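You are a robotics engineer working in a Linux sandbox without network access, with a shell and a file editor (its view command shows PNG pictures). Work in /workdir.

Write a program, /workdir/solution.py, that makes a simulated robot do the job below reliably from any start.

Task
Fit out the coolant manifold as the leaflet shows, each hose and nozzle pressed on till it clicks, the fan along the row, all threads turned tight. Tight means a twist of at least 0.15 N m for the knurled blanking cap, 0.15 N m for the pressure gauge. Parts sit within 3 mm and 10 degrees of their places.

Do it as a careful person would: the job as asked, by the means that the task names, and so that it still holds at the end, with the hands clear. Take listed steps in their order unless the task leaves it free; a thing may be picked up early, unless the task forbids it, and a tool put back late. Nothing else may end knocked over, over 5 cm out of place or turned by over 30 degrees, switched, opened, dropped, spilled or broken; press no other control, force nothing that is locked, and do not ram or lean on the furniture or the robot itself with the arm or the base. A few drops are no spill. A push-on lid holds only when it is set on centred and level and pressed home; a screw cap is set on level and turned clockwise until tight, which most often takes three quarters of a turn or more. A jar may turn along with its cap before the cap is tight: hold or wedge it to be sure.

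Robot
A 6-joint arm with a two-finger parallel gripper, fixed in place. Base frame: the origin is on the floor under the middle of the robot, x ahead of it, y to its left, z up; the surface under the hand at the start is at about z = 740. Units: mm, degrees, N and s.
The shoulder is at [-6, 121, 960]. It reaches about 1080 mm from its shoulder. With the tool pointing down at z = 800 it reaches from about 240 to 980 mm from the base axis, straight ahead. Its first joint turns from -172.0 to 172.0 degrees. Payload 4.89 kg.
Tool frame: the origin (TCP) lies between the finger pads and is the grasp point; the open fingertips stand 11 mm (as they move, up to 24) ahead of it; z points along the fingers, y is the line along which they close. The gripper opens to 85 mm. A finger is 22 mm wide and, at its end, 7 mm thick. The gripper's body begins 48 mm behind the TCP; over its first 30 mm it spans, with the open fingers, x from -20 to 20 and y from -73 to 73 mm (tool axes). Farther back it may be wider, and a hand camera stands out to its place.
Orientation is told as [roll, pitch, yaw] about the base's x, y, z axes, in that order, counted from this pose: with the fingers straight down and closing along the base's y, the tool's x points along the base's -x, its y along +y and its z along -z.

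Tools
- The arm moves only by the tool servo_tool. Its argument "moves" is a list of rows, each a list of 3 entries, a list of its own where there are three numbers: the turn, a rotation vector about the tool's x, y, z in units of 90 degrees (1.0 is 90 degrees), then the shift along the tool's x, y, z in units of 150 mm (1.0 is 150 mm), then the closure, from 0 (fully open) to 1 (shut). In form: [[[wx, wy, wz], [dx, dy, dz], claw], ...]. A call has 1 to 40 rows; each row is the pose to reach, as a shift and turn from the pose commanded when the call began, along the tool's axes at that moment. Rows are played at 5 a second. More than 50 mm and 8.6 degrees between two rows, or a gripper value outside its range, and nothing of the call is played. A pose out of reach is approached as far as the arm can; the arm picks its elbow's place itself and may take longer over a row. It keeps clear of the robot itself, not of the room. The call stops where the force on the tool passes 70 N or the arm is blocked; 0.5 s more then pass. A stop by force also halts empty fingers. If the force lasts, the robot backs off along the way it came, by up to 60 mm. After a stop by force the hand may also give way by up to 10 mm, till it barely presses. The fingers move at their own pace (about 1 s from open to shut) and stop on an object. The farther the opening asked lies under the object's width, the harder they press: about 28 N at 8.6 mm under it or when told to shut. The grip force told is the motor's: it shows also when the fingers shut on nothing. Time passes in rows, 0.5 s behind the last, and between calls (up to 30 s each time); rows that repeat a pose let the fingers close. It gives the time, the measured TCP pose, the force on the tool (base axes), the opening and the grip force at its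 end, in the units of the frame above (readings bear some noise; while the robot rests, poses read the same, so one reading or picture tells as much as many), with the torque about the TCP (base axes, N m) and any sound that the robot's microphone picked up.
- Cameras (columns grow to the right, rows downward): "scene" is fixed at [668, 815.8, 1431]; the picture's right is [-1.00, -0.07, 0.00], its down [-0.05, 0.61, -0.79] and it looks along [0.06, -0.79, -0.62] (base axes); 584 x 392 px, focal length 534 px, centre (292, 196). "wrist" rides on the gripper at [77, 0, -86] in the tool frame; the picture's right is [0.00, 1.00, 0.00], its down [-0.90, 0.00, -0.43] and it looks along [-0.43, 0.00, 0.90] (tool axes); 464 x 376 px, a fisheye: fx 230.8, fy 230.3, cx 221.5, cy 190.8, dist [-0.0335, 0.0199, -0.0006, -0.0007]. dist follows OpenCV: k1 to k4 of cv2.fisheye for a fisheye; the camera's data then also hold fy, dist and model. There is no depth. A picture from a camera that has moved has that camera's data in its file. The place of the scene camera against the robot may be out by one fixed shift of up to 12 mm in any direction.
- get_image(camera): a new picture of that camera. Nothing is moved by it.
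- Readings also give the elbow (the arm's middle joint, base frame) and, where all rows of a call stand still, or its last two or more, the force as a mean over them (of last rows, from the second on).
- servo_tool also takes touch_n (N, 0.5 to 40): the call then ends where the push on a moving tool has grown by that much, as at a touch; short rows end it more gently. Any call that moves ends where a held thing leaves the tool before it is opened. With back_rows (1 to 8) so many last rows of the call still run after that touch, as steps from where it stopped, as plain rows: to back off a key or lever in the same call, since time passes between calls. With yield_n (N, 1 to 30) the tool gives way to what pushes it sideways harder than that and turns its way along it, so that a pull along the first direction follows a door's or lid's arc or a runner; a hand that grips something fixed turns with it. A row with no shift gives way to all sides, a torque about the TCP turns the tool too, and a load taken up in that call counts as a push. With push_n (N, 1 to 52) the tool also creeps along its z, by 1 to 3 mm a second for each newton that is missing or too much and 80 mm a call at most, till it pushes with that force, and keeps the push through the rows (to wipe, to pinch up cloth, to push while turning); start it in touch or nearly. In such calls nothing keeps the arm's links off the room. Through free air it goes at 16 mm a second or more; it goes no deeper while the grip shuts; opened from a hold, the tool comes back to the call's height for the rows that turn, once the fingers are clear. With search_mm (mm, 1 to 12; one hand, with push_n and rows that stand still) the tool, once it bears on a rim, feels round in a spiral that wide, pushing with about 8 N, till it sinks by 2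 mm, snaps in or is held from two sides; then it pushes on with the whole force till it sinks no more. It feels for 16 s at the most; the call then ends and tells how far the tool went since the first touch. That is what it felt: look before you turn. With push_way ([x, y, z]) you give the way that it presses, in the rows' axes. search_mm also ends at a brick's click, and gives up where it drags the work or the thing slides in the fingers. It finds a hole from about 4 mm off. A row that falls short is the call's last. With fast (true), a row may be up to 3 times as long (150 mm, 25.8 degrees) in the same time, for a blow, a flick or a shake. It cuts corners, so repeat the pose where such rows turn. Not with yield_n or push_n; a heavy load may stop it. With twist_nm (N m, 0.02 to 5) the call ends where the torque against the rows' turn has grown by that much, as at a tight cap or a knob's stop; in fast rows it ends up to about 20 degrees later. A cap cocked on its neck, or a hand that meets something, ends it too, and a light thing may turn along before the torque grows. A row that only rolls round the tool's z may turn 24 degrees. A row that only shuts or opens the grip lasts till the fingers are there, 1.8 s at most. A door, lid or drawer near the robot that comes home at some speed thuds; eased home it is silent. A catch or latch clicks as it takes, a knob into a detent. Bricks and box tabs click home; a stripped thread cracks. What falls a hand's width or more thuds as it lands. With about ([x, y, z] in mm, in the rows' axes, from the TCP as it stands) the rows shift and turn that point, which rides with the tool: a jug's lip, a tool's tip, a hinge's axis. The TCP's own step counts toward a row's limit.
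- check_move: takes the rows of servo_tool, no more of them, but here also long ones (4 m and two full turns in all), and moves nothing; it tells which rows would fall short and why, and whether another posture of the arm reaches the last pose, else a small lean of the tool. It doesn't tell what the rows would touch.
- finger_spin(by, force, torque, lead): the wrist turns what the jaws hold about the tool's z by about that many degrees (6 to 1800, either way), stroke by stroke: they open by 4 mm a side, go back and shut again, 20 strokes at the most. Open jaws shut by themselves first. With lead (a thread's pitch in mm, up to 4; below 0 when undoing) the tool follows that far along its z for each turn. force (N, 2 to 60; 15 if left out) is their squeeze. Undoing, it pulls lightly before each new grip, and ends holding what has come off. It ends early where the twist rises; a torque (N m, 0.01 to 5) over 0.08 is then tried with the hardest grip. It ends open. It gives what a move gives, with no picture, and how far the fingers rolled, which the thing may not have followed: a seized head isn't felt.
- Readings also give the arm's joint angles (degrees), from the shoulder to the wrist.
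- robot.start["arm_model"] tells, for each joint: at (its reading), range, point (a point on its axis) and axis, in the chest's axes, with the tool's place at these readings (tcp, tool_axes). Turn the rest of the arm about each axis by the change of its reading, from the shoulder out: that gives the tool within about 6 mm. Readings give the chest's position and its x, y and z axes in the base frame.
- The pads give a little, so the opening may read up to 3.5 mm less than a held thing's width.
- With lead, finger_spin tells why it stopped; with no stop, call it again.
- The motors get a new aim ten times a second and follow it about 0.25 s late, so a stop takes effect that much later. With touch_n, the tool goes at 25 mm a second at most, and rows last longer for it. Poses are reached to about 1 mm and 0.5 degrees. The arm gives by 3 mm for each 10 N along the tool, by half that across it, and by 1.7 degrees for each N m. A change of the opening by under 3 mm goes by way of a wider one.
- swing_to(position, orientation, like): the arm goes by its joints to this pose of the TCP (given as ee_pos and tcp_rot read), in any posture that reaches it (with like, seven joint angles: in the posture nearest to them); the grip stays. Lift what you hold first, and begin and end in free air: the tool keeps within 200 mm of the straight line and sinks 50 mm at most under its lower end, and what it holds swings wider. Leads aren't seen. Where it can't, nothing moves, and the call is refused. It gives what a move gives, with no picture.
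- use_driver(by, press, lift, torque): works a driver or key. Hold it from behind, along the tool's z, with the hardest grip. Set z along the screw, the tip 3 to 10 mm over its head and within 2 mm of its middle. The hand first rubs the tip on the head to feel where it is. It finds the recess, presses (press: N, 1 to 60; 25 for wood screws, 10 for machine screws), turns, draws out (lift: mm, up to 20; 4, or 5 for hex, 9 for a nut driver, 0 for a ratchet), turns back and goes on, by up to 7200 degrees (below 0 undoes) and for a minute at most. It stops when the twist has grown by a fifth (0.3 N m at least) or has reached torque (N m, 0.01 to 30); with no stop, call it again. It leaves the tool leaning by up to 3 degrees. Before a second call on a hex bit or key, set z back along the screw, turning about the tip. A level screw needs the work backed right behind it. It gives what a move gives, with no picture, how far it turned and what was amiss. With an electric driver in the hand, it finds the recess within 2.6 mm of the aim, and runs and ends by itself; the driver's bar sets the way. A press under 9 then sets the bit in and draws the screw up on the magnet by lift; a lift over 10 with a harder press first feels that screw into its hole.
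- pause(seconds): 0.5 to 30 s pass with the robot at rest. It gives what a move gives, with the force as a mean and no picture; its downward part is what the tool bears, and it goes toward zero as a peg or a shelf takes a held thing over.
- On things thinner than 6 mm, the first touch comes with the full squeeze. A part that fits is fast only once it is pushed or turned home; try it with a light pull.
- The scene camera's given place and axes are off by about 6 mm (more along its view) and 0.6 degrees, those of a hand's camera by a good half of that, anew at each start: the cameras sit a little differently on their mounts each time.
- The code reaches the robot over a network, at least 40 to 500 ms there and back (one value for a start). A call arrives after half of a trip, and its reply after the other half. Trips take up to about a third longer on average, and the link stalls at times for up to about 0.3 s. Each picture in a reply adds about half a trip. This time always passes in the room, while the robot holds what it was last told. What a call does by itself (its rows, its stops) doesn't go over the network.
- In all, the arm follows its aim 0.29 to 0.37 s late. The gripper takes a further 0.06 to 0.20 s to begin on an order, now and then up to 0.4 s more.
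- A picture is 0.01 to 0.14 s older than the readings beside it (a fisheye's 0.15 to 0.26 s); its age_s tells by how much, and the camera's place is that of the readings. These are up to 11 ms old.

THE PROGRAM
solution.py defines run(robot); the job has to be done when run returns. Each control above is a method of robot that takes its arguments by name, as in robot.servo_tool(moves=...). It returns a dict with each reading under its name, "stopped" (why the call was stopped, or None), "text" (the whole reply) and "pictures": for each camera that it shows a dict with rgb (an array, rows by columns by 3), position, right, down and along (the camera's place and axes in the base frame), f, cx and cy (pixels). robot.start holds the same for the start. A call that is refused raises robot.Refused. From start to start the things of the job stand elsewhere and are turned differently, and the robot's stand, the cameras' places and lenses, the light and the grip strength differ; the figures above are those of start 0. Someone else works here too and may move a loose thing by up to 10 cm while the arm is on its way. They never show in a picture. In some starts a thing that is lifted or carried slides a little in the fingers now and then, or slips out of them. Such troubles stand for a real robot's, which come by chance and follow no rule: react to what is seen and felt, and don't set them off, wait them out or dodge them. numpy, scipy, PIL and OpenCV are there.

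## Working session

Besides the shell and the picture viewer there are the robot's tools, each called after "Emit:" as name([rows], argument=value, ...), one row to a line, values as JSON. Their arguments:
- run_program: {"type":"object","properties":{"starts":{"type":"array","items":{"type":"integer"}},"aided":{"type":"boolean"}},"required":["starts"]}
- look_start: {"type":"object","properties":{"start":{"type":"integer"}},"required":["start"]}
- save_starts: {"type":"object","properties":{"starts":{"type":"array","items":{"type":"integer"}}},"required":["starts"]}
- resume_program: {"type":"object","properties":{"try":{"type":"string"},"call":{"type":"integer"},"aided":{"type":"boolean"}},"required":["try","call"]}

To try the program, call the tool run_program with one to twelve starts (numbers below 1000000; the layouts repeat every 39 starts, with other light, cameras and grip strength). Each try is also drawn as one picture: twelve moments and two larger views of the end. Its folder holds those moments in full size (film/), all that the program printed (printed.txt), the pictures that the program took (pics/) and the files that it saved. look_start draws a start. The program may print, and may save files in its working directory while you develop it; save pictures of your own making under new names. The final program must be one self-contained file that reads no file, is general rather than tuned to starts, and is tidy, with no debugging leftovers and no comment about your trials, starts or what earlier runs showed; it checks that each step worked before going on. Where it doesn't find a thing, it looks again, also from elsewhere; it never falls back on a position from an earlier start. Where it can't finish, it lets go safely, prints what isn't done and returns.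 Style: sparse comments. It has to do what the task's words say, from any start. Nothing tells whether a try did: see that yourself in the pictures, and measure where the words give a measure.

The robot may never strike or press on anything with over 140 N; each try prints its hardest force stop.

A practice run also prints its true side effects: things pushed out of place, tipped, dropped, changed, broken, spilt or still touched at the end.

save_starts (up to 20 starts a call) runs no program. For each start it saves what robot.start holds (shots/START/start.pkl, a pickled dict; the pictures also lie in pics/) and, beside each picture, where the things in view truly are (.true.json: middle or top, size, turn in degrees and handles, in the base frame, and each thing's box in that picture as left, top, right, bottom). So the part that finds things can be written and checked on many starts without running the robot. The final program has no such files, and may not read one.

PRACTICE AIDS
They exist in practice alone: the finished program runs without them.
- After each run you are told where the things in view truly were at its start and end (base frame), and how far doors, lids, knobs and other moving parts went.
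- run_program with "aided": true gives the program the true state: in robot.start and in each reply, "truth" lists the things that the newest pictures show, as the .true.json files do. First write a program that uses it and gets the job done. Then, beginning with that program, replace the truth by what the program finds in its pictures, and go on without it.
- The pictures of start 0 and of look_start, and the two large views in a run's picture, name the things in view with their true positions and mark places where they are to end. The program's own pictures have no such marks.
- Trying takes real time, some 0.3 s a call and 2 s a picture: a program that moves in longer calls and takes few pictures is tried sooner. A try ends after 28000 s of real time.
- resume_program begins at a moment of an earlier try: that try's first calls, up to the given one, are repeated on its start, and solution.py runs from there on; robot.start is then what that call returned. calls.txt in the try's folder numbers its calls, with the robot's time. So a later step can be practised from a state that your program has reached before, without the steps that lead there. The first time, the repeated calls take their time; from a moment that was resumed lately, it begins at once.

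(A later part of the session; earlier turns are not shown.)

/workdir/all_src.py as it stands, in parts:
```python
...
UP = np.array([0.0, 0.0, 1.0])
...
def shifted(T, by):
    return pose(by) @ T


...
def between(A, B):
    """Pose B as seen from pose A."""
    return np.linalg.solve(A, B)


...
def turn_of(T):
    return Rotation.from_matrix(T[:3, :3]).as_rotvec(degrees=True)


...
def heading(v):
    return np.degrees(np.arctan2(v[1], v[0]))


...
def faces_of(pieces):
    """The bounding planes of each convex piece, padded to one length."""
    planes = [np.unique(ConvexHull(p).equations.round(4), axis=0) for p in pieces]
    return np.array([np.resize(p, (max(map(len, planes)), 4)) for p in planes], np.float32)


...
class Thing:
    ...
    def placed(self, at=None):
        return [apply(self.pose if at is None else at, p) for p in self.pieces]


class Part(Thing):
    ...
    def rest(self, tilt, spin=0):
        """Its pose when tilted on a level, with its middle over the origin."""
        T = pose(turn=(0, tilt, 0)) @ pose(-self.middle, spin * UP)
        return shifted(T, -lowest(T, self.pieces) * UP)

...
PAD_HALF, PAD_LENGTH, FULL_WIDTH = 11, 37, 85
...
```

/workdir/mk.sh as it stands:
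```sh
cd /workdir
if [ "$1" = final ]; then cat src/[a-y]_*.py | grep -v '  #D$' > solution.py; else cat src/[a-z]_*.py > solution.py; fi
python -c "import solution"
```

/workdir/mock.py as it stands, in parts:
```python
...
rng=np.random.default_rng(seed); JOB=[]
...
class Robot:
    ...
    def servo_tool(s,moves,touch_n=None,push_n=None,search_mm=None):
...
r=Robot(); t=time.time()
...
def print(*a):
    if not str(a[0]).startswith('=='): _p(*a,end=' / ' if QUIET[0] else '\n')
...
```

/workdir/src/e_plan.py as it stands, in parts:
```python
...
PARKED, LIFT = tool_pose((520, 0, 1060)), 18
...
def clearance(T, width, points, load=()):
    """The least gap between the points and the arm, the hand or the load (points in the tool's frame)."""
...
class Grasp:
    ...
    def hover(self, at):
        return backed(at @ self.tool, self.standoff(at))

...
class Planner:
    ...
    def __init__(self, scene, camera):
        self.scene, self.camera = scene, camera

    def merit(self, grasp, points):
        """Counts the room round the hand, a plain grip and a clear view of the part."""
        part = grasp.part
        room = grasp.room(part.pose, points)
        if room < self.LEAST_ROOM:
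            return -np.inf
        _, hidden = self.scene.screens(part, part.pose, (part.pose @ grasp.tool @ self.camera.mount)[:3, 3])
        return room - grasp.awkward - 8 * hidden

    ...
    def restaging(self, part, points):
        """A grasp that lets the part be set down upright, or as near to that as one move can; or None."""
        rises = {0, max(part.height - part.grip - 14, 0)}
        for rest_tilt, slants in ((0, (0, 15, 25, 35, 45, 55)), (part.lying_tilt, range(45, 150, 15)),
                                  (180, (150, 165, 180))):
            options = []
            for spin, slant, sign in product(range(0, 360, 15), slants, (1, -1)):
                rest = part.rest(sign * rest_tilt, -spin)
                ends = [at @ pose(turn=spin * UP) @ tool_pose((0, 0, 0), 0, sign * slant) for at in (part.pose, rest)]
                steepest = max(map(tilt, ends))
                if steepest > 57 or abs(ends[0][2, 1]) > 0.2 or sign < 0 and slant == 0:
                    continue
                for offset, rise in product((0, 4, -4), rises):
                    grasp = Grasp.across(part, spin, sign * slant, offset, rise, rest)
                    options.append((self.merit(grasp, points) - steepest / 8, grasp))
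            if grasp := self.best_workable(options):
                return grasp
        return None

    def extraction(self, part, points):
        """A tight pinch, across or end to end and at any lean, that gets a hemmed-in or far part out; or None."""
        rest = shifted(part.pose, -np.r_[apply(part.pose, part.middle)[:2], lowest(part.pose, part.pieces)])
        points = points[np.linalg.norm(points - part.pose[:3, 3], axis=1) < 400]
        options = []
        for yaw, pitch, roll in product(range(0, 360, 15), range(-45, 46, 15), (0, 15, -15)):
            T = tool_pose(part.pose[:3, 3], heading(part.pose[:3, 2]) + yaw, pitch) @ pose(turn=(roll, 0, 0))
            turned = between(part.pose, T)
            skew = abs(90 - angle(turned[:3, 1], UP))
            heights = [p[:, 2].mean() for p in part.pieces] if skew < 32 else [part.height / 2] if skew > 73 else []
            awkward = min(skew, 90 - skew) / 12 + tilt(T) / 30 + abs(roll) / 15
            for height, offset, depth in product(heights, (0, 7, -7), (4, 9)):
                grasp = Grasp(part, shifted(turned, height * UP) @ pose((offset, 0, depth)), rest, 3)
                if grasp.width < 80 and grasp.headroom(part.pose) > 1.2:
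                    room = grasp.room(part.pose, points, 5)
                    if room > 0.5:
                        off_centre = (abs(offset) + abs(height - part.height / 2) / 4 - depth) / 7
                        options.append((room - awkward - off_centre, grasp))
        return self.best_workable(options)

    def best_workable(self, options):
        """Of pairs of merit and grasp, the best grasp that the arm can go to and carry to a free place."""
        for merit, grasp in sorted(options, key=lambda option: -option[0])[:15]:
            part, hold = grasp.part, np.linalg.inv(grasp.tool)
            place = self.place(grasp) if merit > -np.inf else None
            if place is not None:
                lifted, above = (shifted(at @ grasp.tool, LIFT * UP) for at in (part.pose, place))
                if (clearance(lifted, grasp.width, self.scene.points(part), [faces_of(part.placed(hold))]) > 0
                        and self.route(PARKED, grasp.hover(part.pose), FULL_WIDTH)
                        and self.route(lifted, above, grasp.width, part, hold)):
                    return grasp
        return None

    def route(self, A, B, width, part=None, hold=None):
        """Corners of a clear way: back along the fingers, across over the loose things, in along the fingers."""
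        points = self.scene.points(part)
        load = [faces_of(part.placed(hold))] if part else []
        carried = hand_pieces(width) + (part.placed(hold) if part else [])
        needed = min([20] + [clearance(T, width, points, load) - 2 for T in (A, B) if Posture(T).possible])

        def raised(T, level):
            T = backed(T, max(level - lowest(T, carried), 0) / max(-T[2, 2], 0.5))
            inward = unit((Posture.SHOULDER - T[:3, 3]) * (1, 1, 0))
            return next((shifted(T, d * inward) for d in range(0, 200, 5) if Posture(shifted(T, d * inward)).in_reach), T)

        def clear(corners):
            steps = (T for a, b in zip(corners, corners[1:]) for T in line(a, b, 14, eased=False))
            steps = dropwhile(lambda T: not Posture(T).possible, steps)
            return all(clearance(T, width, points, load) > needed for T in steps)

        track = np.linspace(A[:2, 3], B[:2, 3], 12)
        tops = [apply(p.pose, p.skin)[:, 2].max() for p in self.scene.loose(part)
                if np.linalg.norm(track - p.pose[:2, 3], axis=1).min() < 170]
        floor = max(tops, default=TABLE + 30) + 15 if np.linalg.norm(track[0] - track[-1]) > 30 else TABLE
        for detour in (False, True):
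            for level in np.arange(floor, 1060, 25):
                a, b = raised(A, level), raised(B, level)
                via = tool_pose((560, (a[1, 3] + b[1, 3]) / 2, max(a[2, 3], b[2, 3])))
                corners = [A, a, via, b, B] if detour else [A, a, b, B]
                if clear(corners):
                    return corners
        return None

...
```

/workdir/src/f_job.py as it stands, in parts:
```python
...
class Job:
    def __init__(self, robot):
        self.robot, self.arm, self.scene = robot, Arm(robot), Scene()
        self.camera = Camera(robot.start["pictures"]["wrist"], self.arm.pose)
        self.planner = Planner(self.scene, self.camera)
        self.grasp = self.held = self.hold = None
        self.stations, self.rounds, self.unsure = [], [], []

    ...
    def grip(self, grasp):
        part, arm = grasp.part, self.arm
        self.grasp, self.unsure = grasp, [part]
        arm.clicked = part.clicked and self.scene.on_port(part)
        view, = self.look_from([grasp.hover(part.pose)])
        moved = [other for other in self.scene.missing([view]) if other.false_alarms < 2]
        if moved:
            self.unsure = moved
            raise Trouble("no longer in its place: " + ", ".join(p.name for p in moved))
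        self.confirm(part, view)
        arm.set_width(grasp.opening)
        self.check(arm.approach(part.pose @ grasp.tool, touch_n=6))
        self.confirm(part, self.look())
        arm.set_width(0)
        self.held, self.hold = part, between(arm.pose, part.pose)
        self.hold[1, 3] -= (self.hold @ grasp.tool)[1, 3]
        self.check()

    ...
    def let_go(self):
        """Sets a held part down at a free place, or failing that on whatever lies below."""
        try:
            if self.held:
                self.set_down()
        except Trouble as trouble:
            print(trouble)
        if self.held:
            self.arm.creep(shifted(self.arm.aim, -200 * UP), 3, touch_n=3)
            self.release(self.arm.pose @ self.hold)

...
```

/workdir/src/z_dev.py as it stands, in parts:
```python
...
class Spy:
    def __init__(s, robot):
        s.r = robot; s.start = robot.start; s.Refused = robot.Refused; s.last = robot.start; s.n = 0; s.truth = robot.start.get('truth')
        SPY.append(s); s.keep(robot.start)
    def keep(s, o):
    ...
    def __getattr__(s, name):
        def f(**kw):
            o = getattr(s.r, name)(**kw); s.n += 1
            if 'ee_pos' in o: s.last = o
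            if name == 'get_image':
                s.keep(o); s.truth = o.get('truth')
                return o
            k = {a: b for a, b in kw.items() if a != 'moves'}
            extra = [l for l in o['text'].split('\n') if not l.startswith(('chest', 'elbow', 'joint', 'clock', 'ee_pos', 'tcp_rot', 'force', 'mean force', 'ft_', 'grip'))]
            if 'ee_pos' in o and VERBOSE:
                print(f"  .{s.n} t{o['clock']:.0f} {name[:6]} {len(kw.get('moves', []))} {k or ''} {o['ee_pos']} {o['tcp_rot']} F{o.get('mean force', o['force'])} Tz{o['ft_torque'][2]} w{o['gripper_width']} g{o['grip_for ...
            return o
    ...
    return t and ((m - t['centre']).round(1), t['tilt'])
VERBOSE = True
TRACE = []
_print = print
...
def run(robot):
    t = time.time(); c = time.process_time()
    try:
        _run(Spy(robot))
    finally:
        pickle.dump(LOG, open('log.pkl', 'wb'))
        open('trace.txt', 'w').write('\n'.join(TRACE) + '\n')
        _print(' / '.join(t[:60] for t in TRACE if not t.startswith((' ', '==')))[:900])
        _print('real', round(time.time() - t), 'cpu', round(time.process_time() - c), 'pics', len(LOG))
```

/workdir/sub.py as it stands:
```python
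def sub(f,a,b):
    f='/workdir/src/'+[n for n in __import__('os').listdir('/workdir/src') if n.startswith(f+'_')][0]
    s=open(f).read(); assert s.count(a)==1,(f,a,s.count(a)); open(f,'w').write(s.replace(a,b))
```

```bash
cd /workdir && python -c "
from sub import sub
sub('e','heading(side * rest[2, :3])','heading(-side * rest[2, :3])')"; export OMP_NUM_THREADS=1; (python t9.py 1 500 > /tmp/a.txt 2>&1 & python t9.py 2 500 > /tmp/b.txt 2>&1; wait); cat /tmp/a.txt /tmp/b.txt | tr -d "[]()'" | tr -s ' ' | cut -c1-200
```

```text
pressure gauge 762. 9. 760. 90 -0.2 1. 0. rel -78. -101. 20. r, 0, 24, 12, 0, 4, r, 0, 23, 12, 0, 10, ep, 0, 29, 12, 90, 5, rp, 46, 40, 12, 0, 1
left blanking cap 808. 37. 752. 90 -0.9 0.5 0. rel -32. 127. 12. ep, 0, 28, 4.0, 90, 1, rp, 45, 24, 12, 0, 0
left blanking cap 755. 57. 778. 90 0.9 0.3 0. rel -35. 97. 38. r, 0, 23, 12, 0, 11, ep, 0, 15, 7.1, 90, 1, rp, 45, 24, 12, 0, 0
fine nozzle 1096. -2. 748. 104 0.4 0.9 -0.2 rel 256. -62. 8. ep, 45, 25, 6.4, 104, 1, rp, 49, 23, 10.0, 0, 1
fan nozzle 884. 6. 774. 106 0.9 -0.4 -0.3 rel -6. -54. 34. r, 0, 24, 12, 0, 10, ep, 0, 46, 2.0, 106, 1, rp, 51, 40, 12, 0, 2
two-link hose 816. -165. 752. 90 -0.9 0.5 0. rel 26. -125. 12. ep, 0, 25, 5.9, 90, 2, rp, 45, 23, 12, 0, 0
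four-link hose 783. 135. 778. 90 0.6 -0.8 0. rel -7. 25. 38. ep, 15, 23, 4.1, 90, 4, rp, 45, 23, 12, 0, 1
bell nozzle 815. 15. 754. 82 0.3 0.9 0.1 rel -75. 105. 14. ep, 0, 36, 7.3, 82, 3, rp, 38, 32, 12, 0, 1
five-link hose 870. 131. 752. 90 -0.1 1. 0. rel 80. 21. 12. r, 0, 24, 12, 0, 8, r, 0, 23, 12, 0, 6, ep, 15, 23, 5.9, 90, 7, rp, 45, 23, 12, 0, 0
pressure gauge 1110. 396. 754. 0 0. 0. 1. rel 220. 286. 14. r, 45, 23, 11.6, 0, 1, r, 35, 23, 12, 0, 1, STUCK
fan nozzle 869. 68. 748. 106 -0.8 -0.6 -0.3 rel 79. 8. 8. STUCK
five-link hose 1106. -327. 786. 0 0. 0. 1. rel 216. -387. 46. STUCK
pressure gauge 978. 492. 760. 90 0.1 -1. 0. rel 88. 382. 20. r, 25, 23, 12, 0, 3, ep, 45, 29, 12, 90, 1, rp, 45, 40, 12, 0, 0
fan nozzle 974. -115. 748. 106 -0. 1. -0.3 rel 84. -75. 8. r, 15, 32, 12, 0, 3, ep, 15, 28, 1.0, 106, 2, rp, 51, 40, 12, 0, 1
fine nozzle 955. 67. 762. 0 0. 0. 1. rel 65. 57. 22. ep, 15, 17, 6.3, 0, 7
left blanking cap 838. -33. 778. 90 -0.1 1. 0. rel -2. 7. 38. r, 0, 23, 12, 0, 10, STUCK
left blanking cap 1052. 232. 752. 90 -0.6 0.8 0. rel 212. 272. 12. r, 15, 23, 12, 0, 5, ep, 30, 15, 12, 90, 1, rp, 35, 24, 12, 0, 1
wide nozzle 859. 65. 776. 100 0.9 0.3 -0.2 rel -31. 105. 36. ep, 0, 34, 5.5, 100, 1, rp, 45, 24, 12, 0, 0
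four-link hose 1141. 255. 752. 90 0.9 -0.3 0. rel 251. 345. 12. r, 25, 24, 12, 0, 2, STUCK
wide nozzle 842. 66. 776. 100 0.6 0.8 -0.2 rel 2. 106. 36. r, 0, 23, 12, 0, 11, ep, 15, 28, 4.5, 100, 1, rp, 46, 24, 12, 0, 0
right blanking cap 915. 22. 752. 90 -0.9 0.3 0. rel 75. 62. 12. ep, 0, 24, 4.2, 90, 2, rp, 45, 24, 12, 0, 0
right blanking cap 773. -46. 752. 90 -0.5 0.9 0. rel -67. -56. 12. ep, 0, 20, 5.7, 90, 1, rp, 45, 24, 12, 0, 0
four-link hose 1015. 147. 752. 90 -0.3 1. 0. rel 225. 137. 12. ep, 15, 76, 12, 90, 2, rp, 45, 23, 12, 0, 0
fan nozzle 803. -128. 774. 106 -0.9 0.4 -0.3 rel -37. -38. 34. STUCK
pressure gauge 977. -20. 760. 90 0.4 0.9 0. rel 87. 70. 20. r, 15, 23, 12, 0, 3, ep, 15, 29, 10.6, 90, 4, rp, 45, 39, 12, 0, 1
fine nozzle 1071. 129. 748. 104 -0.9 -0.4 -0.2 rel 231. 119. 8. STUCK
pressure gauge 709. 84. 760. 90 0.7 0.7 0. rel -81. 124. 20. r, 0, 23, 12, 0, 11, ep, 0, 29, 12, 90, 10, rp, 35, 39, 12, 0, 0
four-link hose 1037. -411. 752. 90 -0.5 -0.8 0. rel 247. -371. 12. ep, 45, 77, 12, 90, 1, rp, 45, 23, 12, 0, 1
fine nozzle 1043. 204. 748. 104 -0.2 1. -0.2 rel 203. 144. 8. ep, 21, 26, 12, 104, 1, rp, 49, 23, 10.0, 0, 2
wide nozzle 1029. 214. 750. 100 -0.2 1. -0.2 rel 239. 304. 10. ep, 30, 33, 12, 100, 0, rp, 45, 24, 12, 0, 0
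three-link hose 1029. 126. 752. 90 -0.3 1. 0. rel 239. 166. 12. ep, 15, 60, 12, 90, 2, rp, 45, 23, 12, 0, 1
pressure gauge 764. 4. 760. 90 0.4 0.9 0. rel -76. -106. 20. ep, 0, 29, 5.0, 90, 7, rp, 45, 39, 12, 0, 0
Counter{restaging: 207, 2: 70, 1: 53, extraction: 25, 0: 19, 3: 9, STUCK: 7, 4: 2}
wide nozzle 983. 22. 750. 100 -0.8 0.6 -0.2 rel 93. 62. 10. ep, 33, 24, 4.8, 100, 1, rp, 46, 24, 12, 0, 0
wide nozzle 989. -263. 750. 100 0.3 0.9 -0.2 rel 199. -373. 10. ep, 15, 34, 12, 100, 1, rp, 45, 24, 12, 0, 0
bell nozzle 864. -192. 782. 180 -0. -0. -1. rel -26. -102. 42. STUCK
four-link hose 868. -223. 752. 90 -0.8 -0.5 0. rel 78. -133. 12. ep, 0, 76, 6.4, 90, 5, rp, 45, 23, 12, 0, 0
wide nozzle 882. 87. 776. 100 -0.7 -0.7 -0.2 rel -8. -23. 36. STUCK
fine nozzle 964. 55. 762. 0 0. 0. 1. rel 74. 45. 22. ep, 15, 16, 4.7, 0, 7
four-link hose 1111. 289. 752. 90 -0.9 0.4 0. rel 221. 279. 12. ep, 47, 22, 12, 90, 1, rp, 45, 23, 12, 0, 1
wide nozzle 847. 121. 776. 100 -1. -0.2 -0.2 rel 7. 61. 36. ep, 15, 24, 1.5, 100, 1, rp, 46, 24, 12, 0, 0
two-link hose 896. 2. 778. 90 0.1 1. 0. rel 6. 42. 38. r, 25, 23, 8.2, 0, 2, ep, 15, 44, 0.5, 90, 2, rp, 45, 23, 12, 0, 1
left blanking cap 816. -77. 778. 90 -0.9 -0.5 0. rel -24. -37. 38. ep, 0, 15, 6.0, 90, 1, rp, 46, 24, 12, 0, 1
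bell nozzle 845. -169. 780. 82 -0. -1. 0.1 rel 5. -79. 40. ep, 15, 36, 7.7, 82, 2, rp, 37, 32, 12, 0, 0
bell nozzle 1129. -0. 754. 82 0.6 -0.8 0.1 rel 239. -110. 14. STUCK
pressure gauge 959. -2. 760. 90 -1. -0.1 0. rel 69. -12. 20. ep, 0, 39, 12, 90, 3, rp, 45, 40, 12, 0, 1
right blanking cap 810. 20. 778. 90 0.7 -0.7 0. rel 20. 60. 38. ep, 30, 15, 4.8, 90, 1, rp, 45, 24, 12, 0, 0
wide nozzle 878. 64. 776. 100 0.9 -0.3 -0.2 rel 38. 104. 36. ep, 0, 34, 9.3, 100, 1, rp, 45, 24, 12, 0, 0
three-link hose 714. -90. 752. 90 -0.2 1. 0. rel -76. -100. 12. r, 0, 24, 12, 0, 10, r, 0, 23, 12, 0, 13, ep, 0, 60, 5.0, 90, 5, rp, 45, 23, 12, 0, 0
fan nozzle 1095. 396. 748. 106 0.5 -0.8 -0.3 rel 255. 336. 8. STUCK
left blanking cap 859. 24. 752. 90 0.9 -0.5 0. rel 69. 14. 12. r, 0, 23, 12, 0, 7, ep, 0, 24, 3.9, 90, 1, rp, 45, 24, 12, 0, 0
three-link hose 973. 76. 752. 90 0.1 -1. 0. rel 83. 66. 12. r, 15, 32, 12, 0, 2, ep, 0, 60, 9.6, 90, 3, rp, 45, 23, 12, 0, 1
pressure gauge 806. 104. 760. 90 0.4 -0.9 0. rel -84. -6. 20. r, 0, 23, 12, 0, 11, r, 0, 23, 12, 0, 11, ep, 0, 29, 10.8, 90, 8, rp, 45, 39, 12, 0, 0
wide nozzle 970. -23. 750. 100 0.2 -1. -0.2 rel 80. -83. 10. ep, 0, 33, 1.4, 100, 4, rp, 46, 24, 12, 0, 0
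pressure gauge 937. 110. 786. 90 0.8 0.6 0. rel 47. 0. 46. r, 15, 23, 4.3, 0, 2, ep, 15, 34, 5.2, 90, 3, rp, 45, 39, 12, 0, 0
wide nozzle 965. 429. 750. 100 -0.8 0.6 -0.2 rel 175. 469. 10. ep, 30, 34, 12, 100, 0, rp, 45, 24, 12, 0, 0
four-link hose 817. -65. 752. 90 -0.1 1. 0. rel -73. -25. 12. ep, 0, 76, 5.1, 90, 4, rp, 45, 23, 12, 0, 1
wide nozzle 816. -73. 750. 100 -0.9 -0.4 -0.2 rel 26. -133. 10. ep, 15, 33, 2.8, 100, 1, rp, 45, 24, 12, 0, 0
two-link hose 882. 33. 778. 90 -0.1 -1. 0. rel -8. -27. 38. STUCK
bell nozzle 871. 126. 754. 82 0.2 1. 0.1 rel 81. 16. 14. ep, 15, 39, 5.2, 82, 5, rp, 37, 32, 12, 0, 0
five-link hose 826. 86. 778. 90 -0.7 0.7 0. rel -14. 26. 38. STUCK
five-link hose 794. 67. 778. 90 0.9 0.4 0. rel -46. -43. 38. ep, 0, 23, 5.5, 90, 4, rp, 45, 23, 12, 0, 1
Counter{restaging: 199, 2: 70, 1: 59, extraction: 23, 0: 16, STUCK: 6, 3: 5, 4: 2}
```

```bash
cd /workdir && python - <<'EOF'
s=open('src/z_dev.py').read()
s=s.replace("""            o = getattr(s.r, name)(**kw); s.n += 1
""","""            job = JOB[0] if JOB else None
            if INJECT and name == 'servo_tool' and job.held and len(kw) == 1 and len(kw['moves']) >= 14 and job.grasp.rest[2, 2] > .9 and s.drops < 7 and s.rng.random() < INJECT:
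                m = kw['moves']; k = int(s.rng.uniform(.35, .9) * len(m)); c = max(1 - (job.arm.width + 16) / 85, 0); s.drops += 1
                s.r.servo_tool(moves=m[:k] + [[a, b, c] for a, b, _ in m[k:k + 3]])
                o = s.r.servo_tool(moves=[[[0, 0, 0], [0, 0, 0], 1]]); s.n += 2; s.last = o
                print(f"DROP {job.held.name} at {o['ee_pos']}")
                return dict(o, stopped='dropped')
            o = getattr(s.r, name)(**kw); s.n += 1
""")
s=s.replace("SPY.append(s);","s.drops = 0; s.rng = np.random.default_rng(int(abs(sum(robot.start['ee_pos'])) * 10) + SEED); SPY.append(s);")
s=s.replace("VERBOSE = True","VERBOSE = True\nINJECT, SEED = 0.4, 1")
s=s.replace("if not t.startswith((' ', '==')))[:900])","if not t.startswith((' ', '==', 'restaging')) and 'left the f' not in t)[-500:])")
open('src/z_dev.py','w').write(s)
EOF
sh mk.sh;  export OMP_NUM_THREADS=1; (timeout 500 python -u mock.py 3 0.6 > /tmp/m1.txt 2>&1 &  timeout 500 python -u mock.py 4 0.8 > /tmp/m2.txt 2>&1; wait); tail -c 1500 /tmp/m1.txt; echo; tail -c 2500 /tmp/m2.txt
```

```text
is not as it was /   (slid) / the fine nozzle slid in the fingers /   (dropped) [690.  56. 762.] 0 / the fine nozzle left the fingers /   (dropped) [713.  78. 762.] 0 / the fine nozzle left the fingers /   (dropped) [787.  17. 788.] 0 / the fine nozzle left the fingers / the fine nozzle cannot be gripped /   (moved) fine nozzle / restaging fine nozzle tilt 0 tool 15 w 11 to 0 /   (slid) /   (slid) / the fine nozzle slid in the fingers /   (dropped) [805. -47. 774.] 104 / the fine nozzle left the fingers / restaging fine nozzle tilt 104 tool 46 w 23 to 180 /   COLLISION [773. -61. 793.] -1.7 / the arm stopped: touch / the arm stopped: touch / restaging fine nozzle tilt 104 tool 46 w 23 to 180 /   COLLISION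 [774. -60. 793.] -1.7 / the arm stopped: touch / the arm stopped: touch / restaging fine nozzle tilt 104 tool 46 w 23 to 180 /   COLLISION [774. -60. 793.] -1.7 / the arm stopped: touch / the arm stopped: touch / restaging fine nozzle tilt 104 tool 46 w 23 to 180 /   COLLISION [774. -60. 793.] -1.7 / the arm stopped: touch / the arm stopped: touch / restaging fine nozzle tilt 104 tool 46 w 23 to 180 /   COLLISION [774. -60. 793.] -1.7 / the arm stopped: touch / the arm stopped: touch /   (moved) fine nozzle / restaging fine nozzle tilt 0 tool 0 w 11 to 0 /   (moved) fine nozzle / no longer in its place: fine nozzle / the fine nozzle did not click /   (slid) /   (moved) fine nozzle / no longer in its place: fine nozzle / The manifold is fitted out. / TRUE LEFT [] 1143 247 / 

(slid) /   (moved) five-link hose /   (dropped) [792.  35. 812.] 0 / the five-link hose left the fingers /   COLLISION [820.  37. 863.] -3.3 /   COLLISION [820.  37. 869.] -3.0 /   (dropped) [791.  87. 796.] 0 / the three-link hose left the fingers /   (moved) three-link hose /   (moved) bell nozzle /   (slid) /   (slid) / the four-link hose slid in the fingers / no longer in its place: bell nozzle /   (slid) / the four-link hose slid in the fingers /   (dropped) [533. -96. 752.] 90 / the four-link hose left the fingers /   (moved) four-link hose /   (slid) / the four-link hose slid in the fingers /   (dropped) [693. -55. 752.] 90 / the four-link hose left the fingers / restaging four-link hose tilt 90 tool 0 w 23 to 90 /   (slid) /   (slid) /   (moved) four-link hose / restaging four-link hose tilt 90 tool 45 w 23 to 0 / no longer in its place: four-link hose /   (moved) four-link hose /   (moved) four-link hose /   (moved) four-link hose / the two-link hose did not click /   (dropped) [664.  34. 762.]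 0 / the two-link hose left the fingers /   (moved) two-link hose / no longer in its place: two-link hose /   (dropped) [767. -25. 788.] 0 / the two-link hose left the fingers / the wide nozzle slid in the fingers / the wide nozzle slid in the fingers /   (dropped) [537.  71. 750.] 100 / the wide nozzle left the fingers / restaging wide nozzle tilt 100 tool 55 w 24 to 0 / the wide nozzle slid in the fingers /   (slid) / the wide nozzle did not click /   (slid) / the wide nozzle did not click /   (dropped) [834. 112. 776.] 100 / the wide nozzle left the fingers / extraction wide nozzle tilt 100 tool 0 w 34 to 100 /   (slid) /   (dropped) [687. 112. 756.] 0 / the wide nozzle left the fingers /   (moved) wide nozzle / no longer in its place: wide nozzle /   (slid) /   (dropped) [687.  82. 756.] 180 / the wide nozzle left the fingers /   (moved) wide nozzle /   (slid) / the wide nozzle did not click /   (dropped) [785.  97. 782.] 0 / the wide nozzle left the fingers /   (moved) wide nozzle /   (moved) wide nozzle / the bell nozzle did not click / the bell nozzle did not click /   (moved) bell nozzle / the bell nozzle did not click / the bell nozzle did not click / the fine nozzle did not click /   (slid) /   (dropped) [ 797. -240.  762.] 0 / the fine nozzle left the fingers /   (moved) wide nozzle /   (moved) wide nozzle /   (moved) wide nozzle /   (moved) wide nozzle / no longer in its place: wide nozzle / The manifold is fitted out. / TRUE LEFT [] 1213 188 / 
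```

```bash
cd /workdir && cat > ed.py <<'EOF'
from sub import sub
sub('e', '''        for rest_tilt, slants in ((0, (0, 15, 25, 35, 45, 55)), (part.lying_tilt, range(45, 150, 15)),
                                  (180, (150, 165, 180))):
''', '''        for rest_tilt, slants in ((0, (0, 15, 25, 35, 45, 55)), (part.lying_tilt, range(45, 150, 15))):
''')
sub('e', '''        self.scene, self.camera = scene, camera
''', '''        self.scene, self.camera, self.failed = scene, camera, []

    def misgiving(self, grasp):
        """Counts against a grasp that is like some that have failed."""
        offs = [between(T, grasp.part.pose @ grasp.tool) for T in self.failed]
        return 5 * sum(np.linalg.norm(off[:3, 3]) < 8 and np.linalg.norm(turn_of(off)) < 25 for off in offs)
''')
sub('e', 'return room - grasp.awkward - 8 * hidden', 'return room - grasp.awkward - 8 * hidden - self.misgiving(grasp)')
sub('e', 'options.append((room - awkward - off_centre, grasp))', 'options.append((room - awkward - off_centre - self.misgiving(grasp), grasp))')
s=open('src/e_plan.py').read()
a=s.index('    def best_workable('); b=s.index('    def route(')
sub('e', s[a:b], '''    def workable(self, grasp):
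        """Whether the arm can get to the grasp, lift the part and carry it to a free place."""
        part, hold, place = grasp.part, np.linalg.inv(grasp.tool), self.place(grasp)
        if place is None:
            return False
        points, load = self.scene.points(part), [faces_of(part.placed(hold))]
        rising = [shifted(part.pose @ grasp.tool, share * LIFT * UP) for share in (0.33, 0.67, 1)]
        return (all(clearance(T, grasp.width, points, load) > 0 for T in rising)
                and self.route(PARKED, grasp.hover(part.pose), FULL_WIDTH)
                and self.route(rising[-1], shifted(place @ grasp.tool, LIFT * UP), grasp.width, part, hold))

    def best_workable(self, options):
        """Chooses among pairs of merit and grasp."""
        ranked = sorted(options, key=lambda option: -option[0])[:20]
        return next((grasp for merit, grasp in ranked if merit > -np.inf and self.workable(grasp)), None)

''')
sub('f', '''        arm.clicked = part.clicked''', '''        self.gripped_at = part.pose @ grasp.tool
        arm.clicked = part.clicked''')
sub('f', 'self.grasp = self.held = self.hold = None', 'self.grasp = self.gripped_at = self.held = self.hold = None')
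sub('f', '''        if self.held:
            self.let_go()
        elif''', '''        if self.grasp:
            self.planner.failed.append(self.gripped_at)
        if self.held:
            self.let_go()
        elif''')
EOF
python ed.py; grep -n "self.grasp\b" src/f_job.py; sh mk.sh;  export OMP_NUM_THREADS=1; (timeout 500 python -u mock.py 3 0.6 > /tmp/m1.txt 2>&1 &  python t9.py 3 300 > /tmp/b.txt 2>&1; wait); tail -c 1200 /tmp/m1.txt; echo; grep -E 'STUCK|LOOP' /tmp/b.txt | tr -d "[]()'" | tr -s ' ' | cut -c1-200
```

```text
8:        self.grasp = self.gripped_at = self.held = self.hold = None
80:        self.grasp = None
115:        self.grasp, self.unsure = grasp, [part]
164:        arm, grasp = self.arm, self.grasp
171:        place = self.planner.place(self.grasp)
235:            self.held, part.turned = part if arm.width < self.grasp.width + 2 else None, 0
296:        if self.grasp:
300:        elif self.grasp and self.arm.pose[2, 3] < self.grasp.hover(self.grasp.part.pose)[2, 3] - 5:
301:            self.release(self.grasp.part.pose)
o 0 /   (dropped) [ 636. -425.  760.] 90 / the pressure gauge left the fingers /   IMPOSSIBLE /   IMPOSSIBLE /   IMPOSSIBLE /   IMPOSSIBLE /   IMPOSSIBLE / restaging pressure gauge tilt 90 tool 0 w 40 to 90 /   (slid) /   (slid) / restaging pressure gauge tilt 90 tool 35 w 40 to 0 / the right blanking cap jammed on its stud /   (dropped) [ 837. -161.  752.] 90 / the four-link hose left the fingers / restaging four-link hose tilt 90 tool 45 w 23 to 0 /   (slid) /   (moved) four-link hose / no longer in its place: four-link hose /   (dropped) [838. -96. 804.] 0 / the four-link hose left the fingers / the four-link hose did not click /   (moved) fine nozzle /   (moved) bell nozzle / no longer in its place: fine nozzle /   (moved)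 fine nozzle / no longer in its place: bell nozzle /   (moved) fine nozzle / no longer in its place: fine nozzle / the fine nozzle did not click /   (slid) / the fine nozzle slid in the fingers / restaging fine nozzle tilt 9 tool 9 w 23 to 0 /   (slid) / the fine nozzle slid in the fingers /   (dropped) [802.  15. 788.] 0 / the fine nozzle left the fingers / restaging fine nozzle tilt 0 tool 15 w 11 to 0 / The manifold is fitted out. / TRUE LEFT [] 911 197 / 

fine nozzle 965. -107. 748. 104 0.4 -0.9 -0.2 rel 75. -17. 8. STUCK
right blanking cap 1083. 466. 748. 180 0. -0. -1. rel 193. 356. 8. STUCK
wide nozzle 1062. -473. 756. 180 -0. 0. -1. rel 222. -383. 16. STUCK
two-link hose 1149. -136. 752. 90 1. 0.2 0. rel 259. -46. 12. STUCK
Counter{restaging: 135, 2: 47, 1: 44, extraction: 18, 0: 16, 3: 5, STUCK: 4}
```

Emit:
run_program(starts=[13,52,14,15,16,17], aided=true)

```text
start 13: the program ran to its end; ended at 1807 s after 582 calls; force stops 0; side effects: none; picture: runs/021_start13/film.png
truly, at the start (base frame, mm): three-link hose middle [854.0, 56.0, 770.0], turned -36.0 degrees; wide nozzle middle [712.0, 156.0, 755.0], turned 25.0 degrees; five-link hose middle [859.0, 364.0, 798.0], turned -66.0 degrees; fan nozzle middle [666.0, -55.0, 760.0], turned 14.0 degrees; two-link hose middle [611.0, 163.0, 762.0], turned 36.0 degrees; fine nozzle middle [952.0, 147.0, 762.0], turned 159.0 degrees; four-link hose middle [865.0, 220.0, 778.0], turned -160.0 degrees; bell nozzle middle [707.0, -205.0, 756.0], turned 86.0 degrees; knurled blanking cap middle [659.0, 112.0, 747.0], turned -119.0 degrees; knurled blanking cap middle [859.0, -57.0, 747.0], turned -44.0 degrees; pressure gauge middle [673.0, 311.0, 754.0], turned -32.0 degrees
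truly, at the end (base frame, mm): three-link hose middle [820.0, 191.0, 804.0], turned 37.0 degrees; wide nozzle middle [820.0, 191.0, 838.0], turned 101.0 degrees; five-link hose middle [820.0, 137.0, 820.0], turned -51.0 degrees; fan nozzle middle [820.0, 137.0, 874.0], turned 90.0 degrees; two-link hose middle [820.0, 83.0, 796.0], turned 52.0 degrees; fine nozzle middle [820.0, 83.0, 828.0], turned -154.0 degrees; four-link hose middle [820.0, 29.0, 812.0], turned -45.0 degrees; bell nozzle middle [820.0, 29.0, 855.0], turned 123.0 degrees; knurled blanking cap middle [758.0, 35.0, 782.0], turned -58.0 degrees; knurled blanking cap middle [758.0, 185.0, 782.0], turned 0.0 degrees; pressure gauge middle [758.0, 110.0, 789.0], turned -4.0 degrees
DROP pressure gauge at [757.7, 109.1, 842.6] / DROP four-link hose at [829.5, 76.2, 914.0] / no longer in its place: fine nozzle / DROP four-link hose at [733.4, 144.9, 865.4] / extraction fine nozzle tilt 104 tool 21 w 23 to 104 / DROP fine nozzle at [609.7, 263.9, 786.1] / DROP fine nozzle at [820.1, 83.0, 936.5] / DROP fine nozzle at [654.5, 312.5, 808.1] / The manifold is fitted out.
real 1436 cpu 102 pics 178

start 52: the program ran to its end; ended at 1726 s after 562 calls; force stops 0; side effects: none; picture: runs/021_start52/film.png
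truly, at the start (base frame, mm): three-link hose middle [854.0, 56.0, 770.0], turned -36.0 degrees; wide nozzle middle [712.0, 156.0, 755.0], turned 25.0 degrees; five-link hose middle [859.0, 364.0, 798.0], turned -66.0 degrees; fan nozzle middle [666.0, -55.0, 760.0], turned 14.0 degrees; two-link hose middle [611.0, 163.0, 762.0], turned 36.0 degrees; fine nozzle middle [952.0, 147.0, 762.0], turned 159.0 degrees; four-link hose middle [865.0, 220.0, 778.0], turned -160.0 degrees; bell nozzle middle [707.0, -205.0, 756.0], turned 86.0 degrees; knurled blanking cap middle [659.0, 112.0, 747.0], turned -119.0 degrees; knurled blanking cap middle [859.0, -57.0, 747.0], turned -44.0 degrees; pressure gauge middle [673.0, 311.0, 754.0], turned -32.0 degrees
truly, at the end (base frame, mm): three-link hose middle [820.0, 191.0, 804.0], turned -125.0 degrees; wide nozzle middle [820.0, 191.0, 838.0], turned 92.0 degrees; five-link hose middle [820.0, 137.0, 820.0], turned -57.0 degrees; fan nozzle middle [820.0, 137.0, 874.0], turned 89.0 degrees; two-link hose middle [820.0, 83.0, 796.0], turned 33.0 degrees; fine nozzle middle [820.0, 83.0, 828.0], turned -171.0 degrees; four-link hose middle [820.0, 29.0, 812.0], turned -151.0 degrees; bell nozzle middle [820.0, 29.0, 855.0], turned 98.0 degrees; knurled blanking cap middle [758.0, 35.0, 782.0], turned -11.0 degrees; pressure gauge middle [758.0, 110.0, 789.0], turned -26.0 degrees
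wide nozzle / the three-link hose slid in the fingers / DROP three-link hose at [810.0, 198.6, 870.4] / the three-link hose slid in the fingers / DROP three-link hose at [641.6, 322.8, 802.7] / the arm stopped: dropped / DROP three-link hose at [818.8, 190.4, 848.6] / the arm stopped: dropped / DROP three-link hose at [725.5, 265.3, 871.7] / the four-link hose slid in the fingers / DROP bell nozzle at [820.1, 29.8, 911.6] / DROP bell nozzle at [799.8, -210.8, 799.4] / The manifold is fitted out.
real 1407 cpu 94 pics 173

start 14: the program ran to its end; ended at 1456 s after 466 calls; force stops 0; side effects: none; picture: runs/021_start14/film.png
truly, at the start (base frame, mm): three-link hose middle [754.0, 65.0, 770.0], turned 15.0 degrees; wide nozzle middle [727.0, -25.0, 755.0], turned -36.0 degrees; five-link hose middle [909.0, 122.0, 798.0], turned -111.0 degrees; fan nozzle middle [620.0, -309.0, 760.0], turned -7.0 degrees; two-link hose middle [933.0, 58.0, 762.0], turned 66.0 degrees; fine nozzle middle [966.0, -50.0, 762.0], turned -6.0 degrees; four-link hose middle [955.0, -128.0, 778.0], turned 174.0 degrees; bell nozzle middle [889.0, -245.0, 756.0], turned -21.0 degrees; knurled blanking cap middle [973.0, -223.0, 747.0], turned 164.0 degrees; knurled blanking cap middle [783.0, 133.0, 747.0], turned 113.0 degrees; pressure gauge middle [727.0, -183.0, 754.0], turned -24.0 degrees
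truly, at the end (base frame, mm): three-link hose middle [870.0, -9.0, 804.0], turned -1.0 degrees; wide nozzle middle [870.0, -9.0, 838.0], turned -10.0 degrees; five-link hose middle [870.0, -63.0, 820.0], turned -62.0 degrees; fan nozzle middle [870.0, -63.0, 874.0], turned 89.0 degrees; two-link hose middle [870.0, -117.0, 796.0], turned 58.0 degrees; fine nozzle middle [870.0, -117.0, 828.0], turned 109.0 degrees; four-link hose middle [870.0, -171.0, 812.0], turned -166.0 degrees; bell nozzle middle [870.0, -171.0, 855.0], turned -40.0 degrees; knurled blanking cap middle [808.0, -165.0, 782.0], turned -143.0 degrees; knurled blanking cap middle [808.0, -15.0, 782.0], turned 159.0 degrees; pressure gauge middle [808.0, -90.0, 789.0], turned 9.0 degrees
DROP five-link hose at [872.8, -50.2, 886.3] / DROP three-link hose at [869.0, -10.0, 849.7] / the arm stopped: dropped / DROP three-link hose at [678.8, 118.1, 822.3] / DROP three-link hose at [650.0, 149.9, 795.1] / DROP three-link hose at [870.3, -8.3, 847.6] / the arm stopped: dropped / DROP fine nozzle at [873.7, -114.3, 937.1] / extraction fine nozzle tilt 0 tool 15 w 25 to 0 / DROP fine nozzle at [840.5, -113.3, 862.3] / The manifold is fitted out.
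real 1270 cpu 102 pics 142

start 15: the program ran to its end; ended at 1224 s after 410 calls; force stops 0; side effects: none; picture: runs/021_start15/film.png
truly, at the start (base frame, mm): three-link hose middle [900.0, 134.0, 770.0], turned -23.0 degrees; wide nozzle middle [818.0, -354.0, 755.0], turned 55.0 degrees; five-link hose middle [830.0, 77.0, 798.0], turned -80.0 degrees; fan nozzle middle [944.0, -114.0, 760.0], turned 112.0 degrees; two-link hose middle [856.0, 2.0, 762.0], turned -88.0 degrees; fine nozzle middle [654.0, -56.0, 762.0], turned 76.0 degrees; four-link hose middle [833.0, 238.0, 778.0], turned -134.0 degrees; bell nozzle middle [643.0, -188.0, 756.0], turned 71.0 degrees; knurled blanking cap middle [855.0, -63.0, 747.0], turned -165.0 degrees; knurled blanking cap middle [921.0, -1.0, 747.0], turned -136.0 degrees; pressure gauge middle [875.0, -270.0, 754.0], turned 142.0 degrees
truly, at the end (base frame, mm): three-link hose middle [820.0, -9.0, 804.0], turned 142.0 degrees; wide nozzle middle [820.0, -9.0, 838.0], turned 122.0 degrees; five-link hose middle [820.0, -63.0, 820.0], turned -69.0 degrees; fan nozzle middle [820.0, -63.0, 874.0], turned 91.0 degrees; two-link hose middle [820.0, -117.0, 796.0], turned -26.0 degrees; fine nozzle middle [820.0, -117.0, 828.0], turned 114.0 degrees; four-link hose middle [820.0, -171.0, 812.0], turned -161.0 degrees; bell nozzle middle [820.0, -171.0, 855.0], turned 109.0 degrees; knurled blanking cap middle [758.0, -165.0, 782.0], turned -163.0 degrees; knurled blanking cap middle [758.0, -15.0, 782.0], turned -93.0 degrees; pressure gauge middle [758.0, -90.0, 789.0], turned 178.0 degrees; hose holder middle [795.0, 101.0, 751.0], turned -80.0 degrees
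DROP three-link hose at [843.6, 32.6, 870.9] / DROP three-link hose at [713.7, 350.1, 841.1] / DROP three-link hose at [821.3, -7.9, 846.3] / the arm stopped: dropped / the arm stopped: stopped in row 3: the force on the tool cha / no longer in its place: two-link hose / the four-link hose is not as it was / The manifold is fitted out.
real 1105 cpu 74 pics 123

start 16: the program ran to its end; ended at 2512 s after 893 calls; force stops 0; side effects: none; picture: runs/021_start16/film.png
truly, at the start (base frame, mm): three-link hose middle [660.0, 164.0, 770.0], turned -142.0 degrees; wide nozzle middle [554.0, -153.0, 755.0], turned -49.0 degrees; five-link hose middle [833.0, 92.0, 798.0], turned -92.0 degrees; fan nozzle middle [808.0, -242.0, 760.0], turned 146.0 degrees; two-link hose middle [897.0, 129.0, 762.0], turned -101.0 degrees; fine nozzle middle [920.0, -62.0, 762.0], turned -90.0 degrees; four-link hose middle [772.0, 243.0, 778.0], turned -32.0 degrees; bell nozzle middle [627.0, -55.0, 756.0], turned 175.0 degrees; knurled blanking cap middle [911.0, 0.0, 747.0], turned -9.0 degrees; knurled blanking cap middle [735.0, -232.0, 747.0], turned -5.0 degrees; pressure gauge middle [630.0, 41.0, 754.0], turned -18.0 degrees
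truly, at the end (base frame, mm): three-link hose middle [820.0, -9.0, 804.0], turned -131.0 degrees; wide nozzle middle [799.0, -95.0, 776.0], turned 52.0 degrees; five-link hose middle [820.0, -63.0, 820.0], turned -51.0 degrees; fan nozzle middle [820.0, -63.0, 874.0], turned -91.0 degrees; two-link hose middle [820.0, -117.0, 796.0], turned -56.0 degrees; fine nozzle middle [820.0, -117.0, 828.0], turned -56.0 degrees; four-link hose middle [820.0, -171.0, 812.0], turned -43.0 degrees; bell nozzle middle [820.0, -171.0, 855.0], turned -106.0 degrees; knurled blanking cap middle [758.0, -165.0, 782.0], turned -4.0 degrees; knurled blanking cap middle [758.0, -15.0, 782.0], turned 34.0 degrees; pressure gauge middle [758.0, -90.0, 789.0], turned -51.0 degrees; hose holder middle [804.0, 123.0, 751.0], turned -92.0 degrees
 / the wide nozzle cannot be gripped / the wide nozzle cannot be gripped / the wide nozzle cannot be gripped / the wide nozzle cannot be gripped / the wide nozzle cannot be gripped / the wide nozzle cannot be gripped / the wide nozzle cannot be gripped / the wide nozzle cannot be gripped / the wide nozzle cannot be gripped / the wide nozzle cannot be gripped / the wide nozzle cannot be gripped / DROP bell nozzle at [621.5, -53.6, 822.7] / the wide nozzle cannot be gripped / Not done: wide nozzle
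real 1804 cpu 188 pics 350

start 17: the program ran to its end; ended at 1388 s after 474 calls; force stops 0; side effects: none; picture: runs/021_start17/film.png
truly, at the start (base frame, mm): three-link hose middle [673.0, -17.0, 770.0], turned 43.0 degrees; wide nozzle middle [1004.0, -31.0, 755.0], turned 148.0 degrees; five-link hose middle [913.0, 235.0, 798.0], turned -94.0 degrees; fan nozzle middle [920.0, -83.0, 760.0], turned 30.0 degrees; two-link hose middle [954.0, -29.0, 762.0], turned -172.0 degrees; fine nozzle middle [956.0, -159.0, 762.0], turned -16.0 degrees; four-link hose middle [737.0, 264.0, 778.0], turned 54.0 degrees; bell nozzle middle [727.0, -90.0, 756.0], turned -133.0 degrees; knurled blanking cap middle [776.0, 51.0, 747.0], turned 17.0 degrees; knurled blanking cap middle [901.0, -229.0, 747.0], turned -20.0 degrees; pressure gauge middle [626.0, -118.0, 754.0], turned 129.0 degrees
truly, at the end (base frame, mm): three-link hose middle [870.0, 91.0, 804.0], turned 159.0 degrees; wide nozzle middle [870.0, 91.0, 838.0], turned -148.0 degrees; five-link hose middle [870.0, 37.0, 820.0], turned -82.0 degrees; fan nozzle middle [870.0, 37.0, 874.0], turned 90.0 degrees; two-link hose middle [870.0, -17.0, 796.0], turned -158.0 degrees; fine nozzle middle [870.0, -17.0, 828.0], turned 7.0 degrees; four-link hose middle [870.0, -71.0, 812.0], turned 120.0 degrees; bell nozzle middle [870.0, -71.0, 855.0], turned -110.0 degrees; knurled blanking cap middle [808.0, 85.0, 782.0], turned 24.0 degrees; knurled blanking cap middle [808.0, -65.0, 782.0], turned 22.0 degrees; pressure gauge middle [808.0, 10.0, 789.0], turned 177.0 degrees
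DROP left blanking cap at [636.1, 119.6, 790.4] / DROP fan nozzle at [759.3, -240.2, 789.4] / the arm stopped: dropped / DROP pressure gauge at [807.5, 10.5, 845.2] / DROP three-link hose at [867.9, 90.5, 888.6] / DROP three-link hose at [579.5, 26.8, 819.4] / DROP three-link hose at [569.1, -19.0, 823.4] / DROP four-link hose at [869.8, -69.8, 848.4] / the arm stopped: dropped / no clear way for the arm / The manifold is fitted out.
real 1236 cpu 92 pics 141
```

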